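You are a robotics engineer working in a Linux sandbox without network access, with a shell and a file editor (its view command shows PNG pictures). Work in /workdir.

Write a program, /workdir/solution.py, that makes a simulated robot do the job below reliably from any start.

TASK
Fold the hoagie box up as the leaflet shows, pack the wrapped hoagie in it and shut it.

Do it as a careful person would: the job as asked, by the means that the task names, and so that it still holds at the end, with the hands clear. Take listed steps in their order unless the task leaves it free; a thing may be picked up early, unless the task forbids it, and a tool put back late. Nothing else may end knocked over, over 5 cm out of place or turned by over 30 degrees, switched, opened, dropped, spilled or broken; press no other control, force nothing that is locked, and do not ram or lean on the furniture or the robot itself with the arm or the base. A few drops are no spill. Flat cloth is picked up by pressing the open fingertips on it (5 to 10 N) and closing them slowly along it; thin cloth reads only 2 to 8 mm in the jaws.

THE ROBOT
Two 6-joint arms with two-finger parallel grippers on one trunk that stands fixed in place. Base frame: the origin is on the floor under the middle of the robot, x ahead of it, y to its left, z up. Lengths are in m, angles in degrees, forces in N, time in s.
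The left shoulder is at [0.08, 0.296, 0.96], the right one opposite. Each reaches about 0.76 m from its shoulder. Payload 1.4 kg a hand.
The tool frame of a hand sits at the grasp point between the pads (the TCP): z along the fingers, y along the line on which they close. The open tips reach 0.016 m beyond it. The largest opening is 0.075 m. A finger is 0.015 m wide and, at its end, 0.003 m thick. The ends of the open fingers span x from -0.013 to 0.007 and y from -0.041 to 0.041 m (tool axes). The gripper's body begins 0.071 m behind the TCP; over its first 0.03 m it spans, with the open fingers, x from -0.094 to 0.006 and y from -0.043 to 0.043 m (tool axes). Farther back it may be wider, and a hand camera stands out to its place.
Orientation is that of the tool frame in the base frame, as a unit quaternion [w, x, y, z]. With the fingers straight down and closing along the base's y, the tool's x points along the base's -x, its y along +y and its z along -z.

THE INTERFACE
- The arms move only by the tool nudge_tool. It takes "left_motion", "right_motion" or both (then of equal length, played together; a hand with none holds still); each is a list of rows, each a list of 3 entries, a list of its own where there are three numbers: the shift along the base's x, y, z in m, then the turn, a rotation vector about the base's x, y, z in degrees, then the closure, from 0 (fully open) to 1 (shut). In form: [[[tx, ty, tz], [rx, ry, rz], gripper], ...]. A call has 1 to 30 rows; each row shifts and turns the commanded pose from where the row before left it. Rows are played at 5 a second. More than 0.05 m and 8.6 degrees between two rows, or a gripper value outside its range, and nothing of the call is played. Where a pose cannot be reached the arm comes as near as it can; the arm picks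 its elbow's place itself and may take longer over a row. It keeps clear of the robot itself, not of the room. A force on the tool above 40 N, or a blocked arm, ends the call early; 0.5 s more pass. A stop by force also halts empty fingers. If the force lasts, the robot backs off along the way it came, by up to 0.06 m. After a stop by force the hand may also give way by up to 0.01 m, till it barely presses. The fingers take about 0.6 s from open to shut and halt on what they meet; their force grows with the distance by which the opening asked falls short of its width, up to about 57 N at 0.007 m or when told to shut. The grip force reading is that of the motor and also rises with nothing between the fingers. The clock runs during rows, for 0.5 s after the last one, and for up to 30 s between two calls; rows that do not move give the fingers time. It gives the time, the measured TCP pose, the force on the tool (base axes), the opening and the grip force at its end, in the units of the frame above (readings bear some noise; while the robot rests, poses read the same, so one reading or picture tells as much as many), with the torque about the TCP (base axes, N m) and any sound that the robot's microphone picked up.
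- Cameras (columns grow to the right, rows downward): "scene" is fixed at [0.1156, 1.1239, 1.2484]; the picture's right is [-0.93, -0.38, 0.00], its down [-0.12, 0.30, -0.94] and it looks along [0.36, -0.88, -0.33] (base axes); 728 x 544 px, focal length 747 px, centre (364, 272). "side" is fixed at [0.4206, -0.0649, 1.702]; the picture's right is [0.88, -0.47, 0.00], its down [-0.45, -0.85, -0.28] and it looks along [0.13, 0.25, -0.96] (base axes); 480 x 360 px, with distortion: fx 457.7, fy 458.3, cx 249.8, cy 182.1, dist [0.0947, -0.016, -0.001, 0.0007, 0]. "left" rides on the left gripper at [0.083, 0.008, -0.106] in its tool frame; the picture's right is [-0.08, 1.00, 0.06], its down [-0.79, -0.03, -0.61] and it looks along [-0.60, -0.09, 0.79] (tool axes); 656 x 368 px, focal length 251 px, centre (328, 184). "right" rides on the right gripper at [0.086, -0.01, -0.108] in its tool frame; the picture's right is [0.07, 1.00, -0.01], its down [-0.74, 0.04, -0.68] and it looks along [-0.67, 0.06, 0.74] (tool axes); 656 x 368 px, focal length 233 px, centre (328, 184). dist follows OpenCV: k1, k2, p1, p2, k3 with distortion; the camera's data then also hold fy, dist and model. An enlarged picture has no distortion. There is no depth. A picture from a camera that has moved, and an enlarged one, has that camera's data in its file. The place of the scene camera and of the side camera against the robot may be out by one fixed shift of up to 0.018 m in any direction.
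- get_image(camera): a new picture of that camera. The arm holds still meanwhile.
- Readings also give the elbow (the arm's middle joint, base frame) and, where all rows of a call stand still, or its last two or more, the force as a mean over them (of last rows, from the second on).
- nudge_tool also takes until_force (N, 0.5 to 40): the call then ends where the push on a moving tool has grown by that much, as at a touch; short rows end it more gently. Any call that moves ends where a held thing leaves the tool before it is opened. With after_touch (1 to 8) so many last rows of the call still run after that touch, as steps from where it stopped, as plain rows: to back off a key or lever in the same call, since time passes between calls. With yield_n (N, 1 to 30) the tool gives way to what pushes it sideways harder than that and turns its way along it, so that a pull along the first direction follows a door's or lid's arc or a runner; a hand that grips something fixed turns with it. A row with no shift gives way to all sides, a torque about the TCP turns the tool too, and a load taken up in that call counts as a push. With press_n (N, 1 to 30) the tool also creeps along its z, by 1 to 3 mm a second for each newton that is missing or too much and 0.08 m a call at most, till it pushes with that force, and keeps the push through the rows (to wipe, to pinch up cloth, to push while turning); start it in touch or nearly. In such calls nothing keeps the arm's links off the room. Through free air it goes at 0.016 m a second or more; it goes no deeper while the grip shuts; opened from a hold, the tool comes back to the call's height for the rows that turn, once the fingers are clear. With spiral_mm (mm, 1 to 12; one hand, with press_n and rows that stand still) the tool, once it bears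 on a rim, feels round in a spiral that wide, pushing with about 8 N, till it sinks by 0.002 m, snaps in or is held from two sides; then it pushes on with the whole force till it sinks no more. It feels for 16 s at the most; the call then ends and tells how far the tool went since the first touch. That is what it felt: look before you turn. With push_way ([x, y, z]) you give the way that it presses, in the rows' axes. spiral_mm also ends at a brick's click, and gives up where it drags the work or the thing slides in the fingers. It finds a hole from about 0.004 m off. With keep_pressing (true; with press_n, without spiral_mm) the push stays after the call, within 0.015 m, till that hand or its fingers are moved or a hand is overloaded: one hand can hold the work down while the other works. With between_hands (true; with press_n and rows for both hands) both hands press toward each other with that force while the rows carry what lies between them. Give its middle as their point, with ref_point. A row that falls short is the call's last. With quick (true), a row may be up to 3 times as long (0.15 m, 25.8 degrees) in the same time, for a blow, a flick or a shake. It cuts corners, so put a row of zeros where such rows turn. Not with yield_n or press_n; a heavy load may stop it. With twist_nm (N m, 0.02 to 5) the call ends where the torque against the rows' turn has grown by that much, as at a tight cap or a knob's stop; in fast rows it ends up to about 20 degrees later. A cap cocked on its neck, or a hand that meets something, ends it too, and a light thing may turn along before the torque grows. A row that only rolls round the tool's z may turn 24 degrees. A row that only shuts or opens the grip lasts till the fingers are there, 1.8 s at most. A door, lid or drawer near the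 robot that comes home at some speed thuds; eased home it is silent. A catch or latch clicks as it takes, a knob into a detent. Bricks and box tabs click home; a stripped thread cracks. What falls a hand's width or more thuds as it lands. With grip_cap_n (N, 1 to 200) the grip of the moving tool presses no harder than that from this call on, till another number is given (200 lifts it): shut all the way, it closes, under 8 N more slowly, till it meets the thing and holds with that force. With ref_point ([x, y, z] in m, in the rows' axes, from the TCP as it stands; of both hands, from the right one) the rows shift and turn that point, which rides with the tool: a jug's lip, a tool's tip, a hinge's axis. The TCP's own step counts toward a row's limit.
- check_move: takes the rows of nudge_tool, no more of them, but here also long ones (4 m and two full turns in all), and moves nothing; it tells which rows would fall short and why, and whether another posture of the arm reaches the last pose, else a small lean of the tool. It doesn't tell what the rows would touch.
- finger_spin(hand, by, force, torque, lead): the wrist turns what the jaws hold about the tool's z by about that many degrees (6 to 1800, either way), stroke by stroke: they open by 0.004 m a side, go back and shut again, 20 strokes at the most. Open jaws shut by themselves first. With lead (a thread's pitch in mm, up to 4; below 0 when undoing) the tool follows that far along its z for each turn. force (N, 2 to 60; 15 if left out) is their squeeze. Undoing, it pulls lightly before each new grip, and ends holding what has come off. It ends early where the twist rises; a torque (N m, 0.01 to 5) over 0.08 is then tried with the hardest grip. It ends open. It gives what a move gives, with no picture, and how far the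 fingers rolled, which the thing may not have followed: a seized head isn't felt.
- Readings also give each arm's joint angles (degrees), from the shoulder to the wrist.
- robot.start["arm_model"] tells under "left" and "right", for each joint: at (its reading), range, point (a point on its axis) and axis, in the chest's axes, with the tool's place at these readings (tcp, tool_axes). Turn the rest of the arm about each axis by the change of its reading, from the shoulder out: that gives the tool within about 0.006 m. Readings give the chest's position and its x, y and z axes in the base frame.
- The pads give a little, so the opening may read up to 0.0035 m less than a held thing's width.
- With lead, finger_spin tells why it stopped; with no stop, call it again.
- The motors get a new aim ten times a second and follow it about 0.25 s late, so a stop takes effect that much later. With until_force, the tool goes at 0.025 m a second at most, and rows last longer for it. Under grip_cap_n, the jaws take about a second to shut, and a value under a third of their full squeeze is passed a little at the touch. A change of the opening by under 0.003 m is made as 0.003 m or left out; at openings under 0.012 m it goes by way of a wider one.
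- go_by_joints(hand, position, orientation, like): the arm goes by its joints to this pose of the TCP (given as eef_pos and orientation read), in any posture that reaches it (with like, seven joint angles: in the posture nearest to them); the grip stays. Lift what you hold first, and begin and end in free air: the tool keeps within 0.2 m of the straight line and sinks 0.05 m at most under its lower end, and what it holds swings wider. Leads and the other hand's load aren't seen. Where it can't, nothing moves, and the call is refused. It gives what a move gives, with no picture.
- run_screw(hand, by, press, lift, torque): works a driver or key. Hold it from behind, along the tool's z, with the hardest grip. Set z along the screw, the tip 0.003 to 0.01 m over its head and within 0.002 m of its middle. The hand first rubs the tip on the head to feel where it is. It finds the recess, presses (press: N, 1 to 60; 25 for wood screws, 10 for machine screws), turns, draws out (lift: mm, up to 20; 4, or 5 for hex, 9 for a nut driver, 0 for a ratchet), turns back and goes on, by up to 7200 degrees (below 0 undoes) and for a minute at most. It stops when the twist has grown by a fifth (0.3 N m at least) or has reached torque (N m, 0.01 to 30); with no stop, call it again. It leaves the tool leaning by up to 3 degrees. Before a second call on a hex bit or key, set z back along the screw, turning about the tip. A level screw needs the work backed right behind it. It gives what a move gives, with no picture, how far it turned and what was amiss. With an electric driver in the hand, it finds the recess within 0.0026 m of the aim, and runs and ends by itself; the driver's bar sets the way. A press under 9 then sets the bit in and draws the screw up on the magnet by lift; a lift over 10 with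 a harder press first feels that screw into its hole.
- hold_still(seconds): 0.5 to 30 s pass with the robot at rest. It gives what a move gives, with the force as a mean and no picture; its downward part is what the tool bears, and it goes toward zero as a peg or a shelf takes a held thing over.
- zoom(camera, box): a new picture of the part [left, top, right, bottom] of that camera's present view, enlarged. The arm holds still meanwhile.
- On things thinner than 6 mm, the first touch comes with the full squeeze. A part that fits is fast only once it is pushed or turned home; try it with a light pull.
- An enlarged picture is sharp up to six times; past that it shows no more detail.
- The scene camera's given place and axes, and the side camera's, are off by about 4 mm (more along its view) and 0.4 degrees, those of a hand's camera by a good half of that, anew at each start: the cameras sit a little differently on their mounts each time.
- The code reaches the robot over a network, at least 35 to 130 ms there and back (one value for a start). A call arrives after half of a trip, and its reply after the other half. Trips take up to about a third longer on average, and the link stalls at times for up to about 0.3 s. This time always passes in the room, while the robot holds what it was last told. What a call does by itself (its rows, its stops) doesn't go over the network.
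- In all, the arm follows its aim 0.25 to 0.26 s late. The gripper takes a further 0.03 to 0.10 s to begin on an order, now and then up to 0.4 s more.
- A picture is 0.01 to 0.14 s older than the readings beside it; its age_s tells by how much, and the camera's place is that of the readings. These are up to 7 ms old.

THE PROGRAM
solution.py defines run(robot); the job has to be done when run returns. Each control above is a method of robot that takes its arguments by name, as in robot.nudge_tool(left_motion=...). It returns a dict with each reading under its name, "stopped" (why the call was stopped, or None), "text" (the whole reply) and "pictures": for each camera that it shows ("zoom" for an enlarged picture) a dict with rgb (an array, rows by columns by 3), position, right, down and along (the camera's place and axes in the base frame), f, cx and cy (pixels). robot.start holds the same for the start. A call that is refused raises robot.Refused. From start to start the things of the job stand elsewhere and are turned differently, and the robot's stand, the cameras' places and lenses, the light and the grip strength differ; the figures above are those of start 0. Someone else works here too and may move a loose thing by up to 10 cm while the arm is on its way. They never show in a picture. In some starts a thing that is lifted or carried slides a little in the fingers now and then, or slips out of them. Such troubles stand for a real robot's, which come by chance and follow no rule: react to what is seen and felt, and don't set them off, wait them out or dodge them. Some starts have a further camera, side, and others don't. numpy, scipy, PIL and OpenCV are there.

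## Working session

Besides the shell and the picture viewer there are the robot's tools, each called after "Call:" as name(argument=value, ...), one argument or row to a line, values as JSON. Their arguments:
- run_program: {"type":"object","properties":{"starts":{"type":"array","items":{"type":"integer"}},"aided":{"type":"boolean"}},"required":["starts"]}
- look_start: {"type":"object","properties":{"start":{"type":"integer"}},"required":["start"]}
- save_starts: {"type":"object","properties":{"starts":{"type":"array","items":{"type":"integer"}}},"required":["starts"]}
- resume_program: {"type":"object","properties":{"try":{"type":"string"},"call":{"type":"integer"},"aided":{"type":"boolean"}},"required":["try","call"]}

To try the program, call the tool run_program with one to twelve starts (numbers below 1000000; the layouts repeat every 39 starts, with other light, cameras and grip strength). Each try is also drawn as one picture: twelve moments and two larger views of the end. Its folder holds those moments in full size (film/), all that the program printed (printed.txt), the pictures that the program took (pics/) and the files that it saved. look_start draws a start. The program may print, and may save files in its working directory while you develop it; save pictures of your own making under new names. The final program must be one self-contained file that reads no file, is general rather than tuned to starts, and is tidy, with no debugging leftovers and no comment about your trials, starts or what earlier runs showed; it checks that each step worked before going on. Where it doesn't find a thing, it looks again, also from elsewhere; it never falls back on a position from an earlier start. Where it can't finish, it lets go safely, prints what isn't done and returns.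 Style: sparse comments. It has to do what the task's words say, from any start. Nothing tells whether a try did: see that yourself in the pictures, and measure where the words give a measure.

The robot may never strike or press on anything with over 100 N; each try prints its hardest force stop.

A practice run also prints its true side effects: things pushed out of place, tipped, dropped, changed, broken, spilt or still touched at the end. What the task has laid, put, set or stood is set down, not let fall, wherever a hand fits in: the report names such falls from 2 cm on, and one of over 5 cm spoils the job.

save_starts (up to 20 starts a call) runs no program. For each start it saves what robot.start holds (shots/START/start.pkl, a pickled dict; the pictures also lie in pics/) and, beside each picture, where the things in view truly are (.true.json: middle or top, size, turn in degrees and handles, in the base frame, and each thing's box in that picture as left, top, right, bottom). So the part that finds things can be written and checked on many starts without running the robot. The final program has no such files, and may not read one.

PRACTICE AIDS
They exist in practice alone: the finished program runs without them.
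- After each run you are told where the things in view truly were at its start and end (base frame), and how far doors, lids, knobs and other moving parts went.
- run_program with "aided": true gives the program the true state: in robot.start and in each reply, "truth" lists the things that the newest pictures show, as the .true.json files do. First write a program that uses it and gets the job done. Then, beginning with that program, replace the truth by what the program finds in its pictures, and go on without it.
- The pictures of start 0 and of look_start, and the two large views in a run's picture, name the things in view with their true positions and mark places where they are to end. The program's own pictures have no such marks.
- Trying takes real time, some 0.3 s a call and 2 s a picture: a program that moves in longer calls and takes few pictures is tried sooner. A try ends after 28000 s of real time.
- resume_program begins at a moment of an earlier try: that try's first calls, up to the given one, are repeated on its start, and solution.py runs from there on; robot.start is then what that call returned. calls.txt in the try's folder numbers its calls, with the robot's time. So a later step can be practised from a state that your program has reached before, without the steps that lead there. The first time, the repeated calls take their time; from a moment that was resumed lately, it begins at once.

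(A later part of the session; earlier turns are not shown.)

```bash
cd /workdir && wc src/*.py && sed -n 1,330p src/e_job.py
```

```text
  135   676  4881 src/a_geo.py
   70   472  2926 src/b_arm.py
  245  1778 13575 src/c_vis.py
  272  1526 12615 src/d_rig.py
  896  5250 39482 src/e_job.py
 1618  9702 73479 total


# ---------------------------------------------------------------- finding the things

SURVEY = [Pose(p, hand(*lean)) for p, lean in (
    ((-50, 115, 110), (-20, -20, 0)), ((-40, 130, 80), (-40, -20, -90)), ((40, 150, 110), (0, -50, -90)),
    ((0, 160, 95), (-10, -58, 0)), ((0, 150, 110), (-30, -45, 60)), ((-30, 230, 90), (8, -20, 85)),
    ((-20, 130, 85), (-30, 0, 0)), ((-50, 120, 90), (0, -20, -90)), ((-65, 165, 140), (0, -12, -50)))]


def find_blank(rig):
    for attempt in range(4):
        found = [(view, *sweep(view, rig.mean[:N_BOX], 210, 54)) for view in map(rig.view, ('left', 'scene'))]
        start = np.r_[max(found, key=lambda f: f[2])[1], rig.mean[N_BOX:]]
        for view, state, _ in found:
            start[ERRORS[view.name]][6:9] = start[:3] - state[:3]
        if np.linalg.norm(found[0][1] - found[1][1]) < 80:
            best = fit([f[0] for f in found], rig.mean, rig.cov, start)
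            if all(fit([f[0]], best.mean, best.cov, best.mean).edges_found > .36 for f in found):
                rig.mean, rig.cov, rig.table = best.mean, best.cov, best.mean[2]
                return
        spot = 400, np.clip(start[1], 0, 150) - 20 * attempt, 0
        rig.move({s: [rig.over(s, spot, shifted(WATCH, (0, 0, 20 * attempt + 30)))] for s in HAND})
    raise Failed('the flat box was not found')


def find_edge(rig):
    edge = table_edge(rig.views, rig.mean[:N_BOX])
    if edge and (not rig.edge or abs(edge[0] - rig.edge[0]) < 8 and abs(edge[1] - rig.edge[1]) < 2):
        rig.edge = edge


def survey(rig):
    """Find the blank and the table's edge, and learn the arms' errors by viewing the blank in many postures."""
    find_blank(rig)
    spot = np.clip(rig['x'], 390, 430), np.clip(rig['y'], 0, 130), 0
    for pose in SURVEY:
        rig.move({s: [rig.over(s, spot, pose)] for s in HAND})
        rig.look({'x': (None, .3), 'y': (None, .3), 'yaw': (None, .1)})
    for nearer in (30, 60, 90):
        find_edge(rig)
        if rig.edge:
            return
        rig.move({s: [rig.over(s, spot, shifted(WATCH, (-nearer, 0, 40)))] for s in HAND})
        rig.look()
    raise Failed('the edge of the table was not found')


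def edge_x(rig, y):
    return rig.edge[0] - y * np.tan(np.radians(rig.edge[1]))


def bending_spot(rig):
    return max(440, edge_x(rig, 60) + 70), 60, 0


def work_spot(rig):
    return max(400, edge_x(rig, 10) + 70), 10, 0


# ---------------------------------------------------------------- the hoagie

def see_hoagie(rig, about):
    """The hoagie's x, y and yaw, counted so that it points away from the right arm."""
    views = [rig.view(name, vec(*about[:2], rig.table + 30), 250) for name in CAMERAS[rig.flat:]]
    spot = find_hoagie(views, rig.mean[:N_BOX], rig.table + 23)
    if spot is not None:
        least = np.degrees(np.arctan2(spot[1] + 300, spot[0] - 60)) - 75
        spot[2] = least + (spot[2] - least) % 180
    return spot


def seek_hoagie(rig, about=None):
    spot = None if about is None else see_hoagie(rig, about)
    for x, y in ((480, -190), (430, -300), (480, -100), (330, -250)):
        if spot is None:
            rig.go(-1, rig.over(-1, (x, y, 10), Pose((0, 0, 170), hand(-20, 0, 0), 75)))
            spot = see_hoagie(rig, (x + 120, y + 60))
    if spot is None:
        raise Failed('the hoagie was not found')
    return spot


def hoagie_grasp(rig, spot):
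    """The reachable grasp nearest to the middle of the hoagie, in the hoagie's axes."""
    ways = product((0, 10, 25, 45, 60, 75), (22, 28, 35, 40), (0, 6, -6, 12, -12, 17, -17), (0, 10, -10))
    for along, lean, roll, spin in sorted(ways, key=lambda w: np.abs(w) @ (1, 1, 5, 4)):
        pose = Pose(vec(2 - along, 0, max(7, 3 + .65 * abs(roll))), Rz(spin) @ Rx(roll) @ hand(-lean, 0, 0), 75)
        origin, axes, mirror = rig.frame(-1, spot)
        R = axes @ pose.R @ mirror
        if np.allclose(reachable(-1, origin + axes @ pose.p, R), R):
            return pose
    raise Failed('the hoagie is out of reach')


def take_hoagie(rig, spot, gap=75):
    """Look at the hoagie from just above it and grasp it gently. Gives the grasp, in the hoagie's axes."""
    for _ in range(6):
        rig.go(-1, rig.over(-1, spot, shifted(hoagie_grasp(rig, spot), (-25, 0, 88))), grip_cap_n=200)
        spot, before = seek_hoagie(rig, spot), spot
        if np.linalg.norm(spot - before) < 15:
            grasp = gaping(hoagie_grasp(rig, spot), gap)
            rig.reach(-1, rig.over(-1, spot, shifted(grasp, (0, 0, 60))), step=20)
            rig.reach(-1, rig.over(-1, spot, grasp), rounds=2, limit=10)
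            rig.grip(-1, 0, grip_cap_n=6)
            rig.wait(1)
            rig.carrying = 35 < rig.opening(-1) < 64
            if rig.carrying:
                return gaping(grasp, 0)
            leave_hoagie(rig, gap)
    raise Failed('the hoagie could not be grasped')


def leave_hoagie(rig, gap=72):
    here, rig.carrying = gaping(rig.at(-1), gap), False
    rig.go(-1, here, grip_cap_n=200)
    rig.go(-1, shifted(here, (0, 0, 55)), backed(shifted(here, (0, 0, 55)), 40))


def slide_hoagie(rig, spot, *goals):
    grasp = shifted(take_hoagie(rig, spot), (0, 0, 3))
    with suppress(Slipped):
        rig.reach(-1, *(rig.over(-1, goal, grasp) for goal in goals), step=15, rounds=2)
    leave_hoagie(rig)
    return seek_hoagie(rig, goals[-1])


def clear_the_way(rig):
    """Slide the hoagie over the table to where it is out of the way and easy to reach."""
    spot, x = seek_hoagie(rig), work_spot(rig)[0]
    for _ in range(5):
        corners = np.array(list(product((-88, 88), (-25, 25), (0,)))) @ Rz(spot[2]).T + spot
        if corners[:, 0].min() > x + 112 and corners[:, 1].max() < -115 and spot[0] < x + 250:
            rig.go(-1, rig.over(-1, (430, -170, 0), Pose((0, 0, 140), hand(-10, 0, -30))))
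            return
        spot = slide_hoagie(rig, spot, (x + 220, np.clip(spot[1], -230, -190), 10))
    raise Failed('the hoagie could not be moved out of the way')


# ---------------------------------------------------------------- getting hold of the flat blank

def drag(rig, goal):
    """Slide the blank with one fingertip of each hand."""
    tips = {}
    for s in HAND:
        origin, axes, _ = rig.frame(s)
        for p in (vec(0, 140, 3), vec(83, 135, 3), vec(170, 130, 3)):
            x, y, _ = origin + axes @ p
            tips[s] = Pose(p, Rz(-s * rig['yaw']) @ hand(0, -8, -70))
            if x > edge_x(rig, y) + 25:
                break
    start = rig.mean[[0, 1, 5]]
    rig.move({s: [shifted(tip, (0, 0, 60))] for s, tip in tips.items()})
    rig.look()
    if np.linalg.norm(rig.mean[[0, 1, 5]] - start) > 15:
        return
    rig.steer({s: [shifted(tip, (0, 0, 9))] for s, tip in tips.items()}, 20, 2)
    rig.steer({s: [pushing(tip, 0, 0, -4)] for s, tip in tips.items()}, 6, 1)
    ways = {}
    for s, tip in tips.items():
        here = rig.at(s)
        path = [rig.over(s, spot, here).p for spot in np.linspace(rig.mean[[0, 1, 5]], goal, 4)]
        ways[s] = [Pose(b, tip.R, 0, 2 * unit(b - a) - 4 * UP) for a, b in zip(path, path[1:])]
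    rig.steer(ways)
    rig.move({s: [shifted(rig.at(s), (0, 0, up)) for up in (5, 60)] for s in HAND})
    rig.look(moved_to(goal))


def moved_to(spot, spread=10):
    return {'x': (spot[0], spread), 'y': (spot[1], spread), 'yaw': (spot[2], spread / 2.5)}


def slide_to_edge(rig):
    for attempt in range(7):
        goal = vec(edge_x(rig, 60) + 61, 60, rig.edge[1])
        if (abs(rig.mean[[0, 1, 5]] - goal) < vec(4, 25, 2.5) * (1 + attempt / 8)).all():
            return
        drag(rig, goal)
        find_edge(rig)
    raise Failed('the blank could not be slid to the edge of the table')


def wing_grip(spin, bend):
    c, s = cs(bend)
    return Pose(vec(176, 104.8 + 26 * c, 1.5 + 26 * s), Rx(bend) @ Rz(spin) @ hand(0, -90, 0))


def back_turned(pose, angle):
    return turned(pose, (52.5, 0, 1.5), Ry(-angle))


def take_blank(rig):
    """Press the overhanging front wall down, so that the lid rises, and pinch the lid's left wing."""
    rig.look()
    for _ in range(3):
        slide_to_edge(rig)
        spin = np.interp(rig['x'], (250, 450), (6, 24))
        lever = np.interp(rig['x'], (225, 275), (22, 38))
        press = Pose(vec(edge_x(rig, rig['y']) - rig['x'] - lever, 30, 3), hand(np.interp(rig['x'], (225, 340), (47, 10)), 0, -90))
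        jaws = [Pose(vec(176, 130, z) + k * Rz(spin)[:, 1], wing_grip(spin, 32).R, 52) for k, z in ((80, 40), (60, 8), (0, -3))]
        rig.move({1: [turned(pose, (-61, 0, 0), Ry(-14)) for pose in jaws[:2]], -1: [shifted(press, (100, 0, 70)), shifted(press, (25, 0, 18))]})
        rig.reach(-1, shifted(press, (10, 0, 6)), rounds=2)
        rig.flat = False
        for slope in (.22, .32, .42):
            rig.reach(-1, pushing(shifted(press, (0, 0, -slope * lever)), 0, 0, -60 / lever), step=5)
            rig.look({'pitch': (-13, 6), 'roll': (0, 1)}, resting=press.p[0] + lever)
            if rig['pitch'] < -10:
                break
        if rig['pitch'] < -9:
            rig.reach(1, *(rig.on(1, 'lid', pose) for pose in jaws[1:]), step=15, rounds=2)
            if not rig.pinch(1):
                rig.go(1, *(rig.on(1, 'lid', pose) for pose in jaws[::-1]))
        rig.go(-1, shifted(press, (20, 0, 15)), shifted(press, (100, 0, 70)))
        if rig.opening(1) < 5:
            return
        rig.look()
    raise Failed('the blank could not be picked up')


# ---------------------------------------------------------------- the back and front walls

BASE_HOLD = Pose(vec(-36, 15, 4), hand(-46, -20, -95))


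def lid_push(angle, moment=0, r=92, v=98, spin=22, gap=None):
    """A fingertip behind the lid, while lid and back wall are in line at this angle."""
    c, s = cs(angle)
    gap = np.interp(angle, (130, 178), (6, 1)) if gap is None else gap
    R = Rz(spin * np.interp(angle, (20, 90, 120), (1, .2, 0))) @ hand(0, -np.interp(angle, (45, 90, 150), (60, 55, 48)), 0)
    return Pose(vec(52.5 + r * c + gap * s, v, 1.5 + r * s - gap * c), R, 0, vec(-s, 0, c) * moment / r)


def hard_push(angle, moment=0):
    c, s = cs(angle)
    gap = np.interp(angle, (110, 170), (7, 2))
    R = Rz(np.interp(angle, (70, 110), (-10, 5))) @ hand(0, -np.interp(angle, (90, 150), (55, 35)), 0)
    return Pose(vec(52.5 + 68 * c + gap * s, 75, 1.5 + 68 * s - gap * c), R, 0, vec(-s, 0, c) * moment / 68)


def hold_base(rig):
    rig.reach(-1, shifted(BASE_HOLD, (0, 0, 70)), shifted(BASE_HOLD, (0, 0, 16)), step=20)
    rig.reach(-1, BASE_HOLD, pushing(BASE_HOLD, 0, 0, -16), step=8, rounds=1)


def start_back_wall(rig):
    """Carry the blank onto the table by its wing, hold the base down and bend the back crease a first time."""
    grip = wing_grip(np.interp(rig['x'], (250, 450), (6, 24)), 50)
    spot = bending_spot(rig)
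    rig.go(1, back_turned(grip, 22))
    rig.reach(1, rig.over(1, spot, back_turned(grip, 22)), rig.over(1, spot, back_turned(grip, 14)), step=20)
    rig.go(-1, rig.over(-1, spot, shifted(BASE_HOLD, (0, 0, 70))))
    rig.look({**moved_to(spot), 'pitch': (-2, 3), 'roll': (1, 2), ('wing', 1): (50, 6)}, resting=-113)
    if not rig.pinches(1):
        raise Failed('the blank slipped out of the fingers')
    hold_base(rig)
    here = rig.at(1)
    rig.go(1, *(pushing(back_turned(here, a), *Ry(-14 - a) @ (0, 0, 2.4)) for a in (10, 22, 34, 45)), step=15)
    rig.wait(2)
    rig.go(1, back_turned(here, 25), back_turned(here, 6), step=15)
    rig.grip(1, 38)
    rig.go(1, backed(rig.at(1), 55))
    rig.look({'back': (21, 6), ('wing', 1): (30, 8)})


def fold_back_wall(rig):
    """Card springs back by almost half, so the wall is folded nearly flat to make it stay upright."""
    if rig['back'] + .6 * rig['lid'] < 10:
        take_blank(rig)
        start_back_wall(rig)
    else:
        hold_base(rig)
    for _ in range(5):
        now = rig['back']
        if now + .6 * rig['lid'] < 10:
            raise Failed('the back wall fell flat again')
        if now > 88:
            break
        if now < 55:
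            rig.go(1, lid_push(now + 20, v=200), lid_push(max(now - 10, 9), r=80, v=180))
            rig.reach(1, lid_push(max(now - 10, 8)), rounds=2, step=20)
            rig.go(1, *(lid_push(a, 300) for a in np.linspace(now, 133, 9)), step=20)
            rig.go(1, *(lid_push(a, 4.7 * max(a - 72, 0)) for a in np.linspace(120, 60, 5)), hard_push(55), step=20)
            rig.look({'back': (71, 10), ('wing', 1): (None, 8)})
            continue
        rig.go(1, hard_push(now - 14))
        rig.go(1, *(hard_push(a, 300 * (a - now) / (137 - now)) for a in np.linspace(now + 3, 135, 5)), step=12)
        for angle, moment in ((142, 600), (148, 900), (152, 1200), (154, 1500), (156, 1800), (158, 2100)):
            rig.go(1, hard_push(angle, moment), step=8)
            if rig.at(1).p[2] < 30:
                break
        rig.wait(8)
        rig.go(1, hard_push(145, 400), *(hard_push(a, 5 * max(a - 92, 0)) for a in (130, 110, 90, 68)), step=10)
        rig.look({'back': (94, 8), 'lid': (-13, 8), ('back ear', 1): (-38, 15), ('back ear', -1): (-38, 15)})
    else:
        raise Failed('the back wall does not stay up')
    rig.go(1, Pose((90, 185, 75), hand(-8, -55, 0)), Pose((0, 230, 130), hand(-8, -40, 0)))
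    here = rig.at(-1)
    rig.go(-1, shifted(here, (0, 0, 2)), shifted(here, (0, 0, 60)))


def front_grip(rig, s, pitch, changes=()):
    pose = rig.on(s, 'front', Pose(vec(-88.5, 45, 1.5), DOWN), changes)
    return pose._replace(R=hand(pitch - 90, -20, -90))


def holding(rig, s, push=22, front=88, roll=0, pitch=0):
    """The hand that pinches the front wall, with the wall at this angle and the other end of the box raised."""
    if not rig.pinches(s):
        raise Failed('the front wall slipped out of the fingers')
    pose = rig.on(s, 'front', rig.hold, {**LEVEL, 'front': front})
    pose = turned(turned(pose, (52.5, 0, 0), Ry(pitch)), (0, 180, 0), Rx(-roll))
    return pushing(pose, 0, 0, -push)


def rock_back(rig):
    """Tip the box back by its lid with the left hand, so that the flat front wall comes off the table."""
    def finger(angle, r, v=0):
        c, s = cs(angle)
        return Pose(vec(52.5 + r * c - 5 * s, v, r * s + 5 * c), hand(-25, -30, -90))

    if (abs(rig.mean[[0, 1, 5]] - bending_spot(rig)) > (25, 50, 12)).any():
        drag(rig, bending_spot(rig))
    tip = rig.on(1, 'tuck', Pose(vec(250, 0, 1.5), DOWN)).p
    slope = np.degrees(np.arctan2(tip[2], tip[0] - 52.5))
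    rig.move({1: [finger(slope + 25, 220, 170), finger(slope + 12, 200)],
              -1: [gaping(backed(front_grip(rig, -1, 50, {'pitch': 18, 'z': 16}), 85), 66)]})
    for by in (0, 17, 33), (39,), (45,):
        rig.go(1, *(finger(slope - a, 200 - a / 3) for a in by), step=12)
        spot = rig.mean[[0, 1, 5]]
        rig.look({**moved_to(spot + (4, 0, 0)), 'pitch': (1.5 * by[-1] - 33, 7), 'back': (82, 6)},
```

```bash
cd /workdir && cat src/d_rig.py
```

```text
# ---------------------------------------------------------------- the robot
# Poses are written in the box's axes as for the left hand; for the right hand they are mirrored.

Pose = namedtuple('Pose', 'p R gap force', defaults=(0, (0, 0, 0)))
LEVEL = {'z': 0, 'roll': 0, 'pitch': 0}


class Failed(Exception):
    pass


class Slipped(Failed):
    pass


def hand(ahead, inward, spin):
    """Fingers down, then leant so that the wrist goes ahead and inward; spin 90 has the camera inward."""
    return Ry(ahead) @ Rx(inward) @ Rz(spin) @ DOWN


def turned(pose, centre, turn):
    return pose._replace(p=centre + turn @ (pose.p - vec(*centre)), R=turn @ pose.R)


def shifted(pose, by):
    return pose._replace(p=pose.p + vec(*by))


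def backed(pose, by):
    return shifted(pose, -by * pose.R[:, 2])


def gaping(pose, gap):
    return pose._replace(gap=gap, force=(0, 0, 0))


def pushing(pose, *force):
    return pose._replace(force=force)


WATCH = Pose((-25, 200, 130), hand(-10, -25, 5))


class Rig:
    """The robot, with the best estimate of the box's state and of the errors of the arms and cameras."""

    def __init__(self, robot):
        self.robot, self.reading = robot, robot.start
        self.scene = robot.start['pictures']['scene']
        self.mean = np.r_[400, 130, 737., np.zeros(N_BOX + 42)]
        self.cov = np.diag(np.r_[200, 200, 15, .01, .01, 40, [.01] * 16, HAND_SPREAD, HAND_SPREAD, FIXED_SPREAD] ** 2)
        self.table, self.edge, self.flat, self.carrying, self.heard = self.mean[2], None, True, False, ''
        self.views, self.fixed, self.holder, self.hold = [], {}, 0, None
        self.aim = {s: self.read(s) for s in HAND}
        self.gap = {s: self.opening(s) for s in HAND}
        self.trim = {s: np.zeros(3) for s in HAND}
        self.fell_short = False

    def __getitem__(self, key):
        return self.mean[IX[key]]

    def opening(self, s):
        return self.reading[HAND[s] + '_opening'] * 1000

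    def read(self, s):
        w, *xyz = self.reading[HAND[s] + '_orientation']
        R = Rotation.from_quat([*xyz, w]).as_matrix()
        return np.array(self.reading[HAND[s] + '_eef_pos']) * 1000 + 16 * R[:, 2], R

    def real(self, s):
        errors = self.mean[ERRORS[HAND[s]]]
        tip, R = bent(s, *self.read(s), errors[:6])
        return tip + errors[6:9], R

    def frame(self, s, spot=None):
        x, y, yaw = self.mean[[0, 1, 5]] if spot is None else spot[:3]
        mirror = np.diag([1., s, 1])
        return vec(x, y, self.table), Rz(yaw) @ mirror, mirror

    def at(self, s):
        (origin, axes, mirror), (tip, R) = self.frame(s), self.real(s)
        return Pose((tip - origin) @ axes, axes.T @ R @ mirror, self.gap[s])

    def over(self, s, spot, pose):
        """The pose that is written for a thing standing at this x, y and yaw."""
        (origin, axes, _), (there, its_axes, _) = self.frame(s), self.frame(s, spot)
        return pose._replace(p=(there + its_axes @ pose.p - origin) @ axes, R=axes.T @ its_axes @ pose.R)

    def panel(self, s, name, changes=()):
        state = self.mean[:N_BOX] - np.r_[self.mean[:2], self.table, 0, 0, self['yaw'], np.zeros(16)]
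        for key, value in dict(changes).items():
            state[IX[key]] = value
        (R, t), k, mirror = panel_frames(state), list(PANELS).index(name), np.diag([1., s, 1])
        return mirror @ R[k] @ mirror, mirror @ t[k]

    def on(self, s, name, pose, changes=()):
        """Where a pose that is written for the flat blank has gone with this panel."""
        R, t = self.panel(s, name, changes)
        return pose._replace(p=R @ pose.p + t, R=R @ pose.R)

    def command(self, s, pose):
        (origin, axes, mirror), errors = self.frame(s), self.mean[ERRORS[HAND[s]]]
        tip = origin + axes @ pose.p - errors[6:9]
        tip, R = bent(s, tip, reachable(s, tip, axes @ pose.R @ mirror), -errors[:6])
        return (*loaded(s, tip, R, axes @ pose.force), pose.gap)

    def rows_to(self, aims, goals, step):
        """Rows that take the fingertips straight from the aims to the goals, each with the aims after it."""
        turns = {s: rotvec(goals[s][1] @ aims[s][1].T) for s in goals}
        n = int(max(max(np.linalg.norm(goals[s][0] - aims[s][0]) / step, np.linalg.norm(turns[s]) / 8) for s in goals)) + 1
        rows, now, done = [], dict(aims), 1
        while done <= n:
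            row, lagging = {}, False
            for s, (tip, _, gap) in goals.items():
                tip = aims[s][0] + (tip - aims[s][0]) * done / n
                turn = rotvec(reachable(s, tip, rot(turns[s] * done / n) @ aims[s][1]) @ now[s][1].T)
                if np.linalg.norm(turn) > 8.4:
                    turn, lagging = unit(turn) * 8.4, True
                R = rot(turn) @ now[s][1]
                shift = tip - now[s][0] - 16 * (R - now[s][1])[:, 2]
                row[s], now[s] = [(shift / 1000).tolist(), turn.tolist(), float(np.clip(1 - gap / 75, 0, 1))], (tip, R)
            rows.append((row, dict(now)))
            done += not lagging
        return rows

    def move(self, ways, step=25, **options):
        """Play a list of poses for one hand or for both together."""
        length = max(map(len, ways.values()))
        goals = [{s: self.command(s, way[min(i, len(way) - 1)]) for s, way in ways.items()} for i in range(length)]
        for s in ways:
            self.trim[s] = np.zeros(3)
        self.play(goals, step, options)

    def play(self, goals, step, options):
        for _ in range(4):
            rows, aims = [], self.aim
            for i, goal in enumerate(goals):
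                rows += [(*row, i) for row in self.rows_to(aims, goal, step)]
                aims = rows[-1][1]
            while rows:
                part, rows = rows[:30], rows[30:]
                motion = {HAND[s] + '_motion': [row[0][s] for row in part] for s in goals[0]}
                self.note(self.robot.nudge_tool(**motion, **options))
                before, self.aim = self.aim, dict(part[-1][1])
                self.gap.update({s: goal[2] for s, goal in goals[part[-1][2]].items()})
                if self.reading['stopped']:
                    break
                self.mend([before] + [row[1] for row in part])
            else:
                return
            # A stop drops the commands of both arms, so a holding hand gets its own anew.
            reason, kept = self.reading['stopped'], {s: (*self.aim[s], self.gap[s]) for s in HAND}
            self.aim = {s: self.read(s) for s in HAND}
            if 'left the tool' not in reason:
                raise Failed(reason)
            if self.carrying:
                raise Slipped(reason)
            row = re.search(r'row (\d+)', reason)
            goals = [{**kept, **goal} for goal in goals[part[:int(row[1]) if row else None][-1][2]:]]
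        raise Failed(reason)

    def mend(self, aims):
        """Where a row fell short, the command is no longer known: set it to the last aim that was in reach."""
        for s, (key, text) in product(HAND, self.reading.items()):
            if key.startswith(HAND[s]) and 'out of reach' in key:
                short = [int(n) for n in re.findall(r'\d+', text.split('(')[0])]
                tip, R = self.aim[s] = aims[min(short) - 1 if max(short) == len(aims) - 1 else -1][s]
                with suppress(self.robot.Refused):
                    self.note(self.robot.go_by_joints(
                        hand=HAND[s], position=((tip - 16 * R[:, 2]) / 1000).tolist(),
                        orientation=np.roll(Rotation.from_matrix(R).as_quat(), 1).tolist()))
                self.fell_short = True

    def go(self, s, *poses, **options):
        self.move({s: poses}, **options)

    def steer(self, ways, step=10, rounds=3, limit=22, **options):
        """Like move, but the soft arms are then corrected until the fingertips are at the last pose."""
        trim, self.fell_short = {s: self.trim[s] for s in ways}, False
        for _ in range(rounds):
            self.move({s: [shifted(pose, trim[s]) for pose in way] for s, way in ways.items()}, step, **options)
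            ways = {s: way[-1:] for s, way in ways.items()}
            miss = {s: way[0].p - self.at(s).p for s, way in ways.items()}
            if self.fell_short or max(map(np.linalg.norm, miss.values())) < 2.5:
                break
            for s in ways:
                trim[s] = trim[s] + .9 * miss[s]
                trim[s] = unit(trim[s]) * min(np.linalg.norm(trim[s]), limit)
        self.trim.update(trim)

    def reach(self, s, *poses, **options):
        self.steer({s: poses}, **options)

    def grip(self, s, gap, **options):
        self.play([{s: (*self.aim[s], gap)}], 10, options)

    def pinches(self, s):
        return 1 < self.opening(s) < 6

    def pinch(self, s):
        self.grip(s, 0)
        return self.pinches(s)

    def watch(self, *sides):
        spot = max(self['x'], 390), self['y'], np.clip(self['yaw'], -15, 15)
        self.move({s: [self.over(s, spot, WATCH)] for s in sides})

    def wait(self, seconds):
        self.note(self.robot.hold_still(seconds=seconds))

    def note(self, reading):
        self.reading = reading
        self.heard += str(reading.get('heard') or '')

    def view(self, name, about=None, size=300):
        if name == 'scene' and about is not None:
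            wide, full = self.scene, vec(*np.shape(self.scene['rgb'])[1::-1])
            q = np.array([wide[k] for k in ('right', 'down', 'along')]) @ (about - 1000 * np.array(wide['position']))
            half = full / 2 * min(2 * wide['f'] * size / q[2] / full[0], 1)
            centre = np.clip(vec(wide['cx'], wide['cy']) + wide['f'] * q[:2] / q[2], half, full - half)
            picture = self.robot.zoom(camera=name, box=[int(a) for a in (*centre - half, *centre + half)])['pictures']['zoom']
        else:
            picture = self.robot.get_image(camera=name)['pictures'][name]
        spheres = np.vstack([arm_spheres(s, *self.real(s), self.opening(s)) for s in HAND])
        return View(name, picture, {s: self.read(s) for s in HAND}, self.mean[ERRORS[name]], spheres)

    def prior(self, expected, resting):
        spreads = {'x': (None, 7), 'y': (None, 7), 'yaw': (None, 3)}
        if not self.flat:
            spreads.update({key: (None, 3) for key in KEYS[6:]}, z=(0, 99), roll=(0, .4), pitch=(0, .7))
        mean, cov = self.mean.copy(), self.cov.copy()
        for key, (value, spread) in {**spreads, **self.fixed, **expected}.items():
            i = IX[key]
            cov[i] = cov[:, i] = 0
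            cov[i, i] = spread ** 2
            if value is not None:
                mean[i] = value + self.table * (key == 'z')
        if not self.flat and 'z' not in expected:
            height = np.zeros(len(mean))
            height[[IX['z'], IX['pitch']]] = 1, -resting / 58
            gain = cov @ height / (height @ cov @ height + .4)
            mean, cov = mean + gain * (self.table - height @ mean), cov - np.outer(gain, height @ cov)
        return mean, cov

    def look(self, *outcomes, resting=0):
        """Measure the box anew. Each outcome tells what may have changed, as key: (value or None, spread).
        A tilted box touches the table at u = resting."""
        priors = [self.prior(expected, resting) for expected in outcomes or [{}]]
        self.views = [self.view(name, priors[0][0][:3] + vec(50, 0, 50)) for name in CAMERAS]
        self.settle(priors)

    def settle(self, priors):
        """Take the outcome that fits best. The step may also have done less or nothing, or the box may have moved."""
        hoped, spread = priors[0]
        if (abs(hoped - self.mean) > 1.5 * np.sqrt(np.diag(spread)) + 3).any():
            priors = priors + [((hoped + self.mean) / 2, spread), (self.mean, spread)]
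        fits = [fit(self.views, mean, cov, mean) for mean, cov in priors]
        best = max(fits, key=lambda f: f.merit + 5 * (f is fits[0]))
        for view, (mean, cov) in product(self.views[::-1], priors[:1] + priors[1:][-1:]):
            if best.edges_found < .38 or best.card_missing > .13:
                mean = np.r_[sweep(view, mean[:N_BOX], 210, 45)[0], mean[N_BOX:]]
                moved = fit(self.views, mean, cov, mean)
                if moved.edges_found > .38 and moved.merit > best.merit:
                    best = moved
        if best.edges_found < .12 or best.card_missing > .2:
            raise Failed('the box was lost from sight')
        if self.flat:
            self.mean, self.cov, self.table = best.mean, best.cov, best.mean[2]
        else:
            self.mean[:N_BOX] = best.mean[:N_BOX]
```

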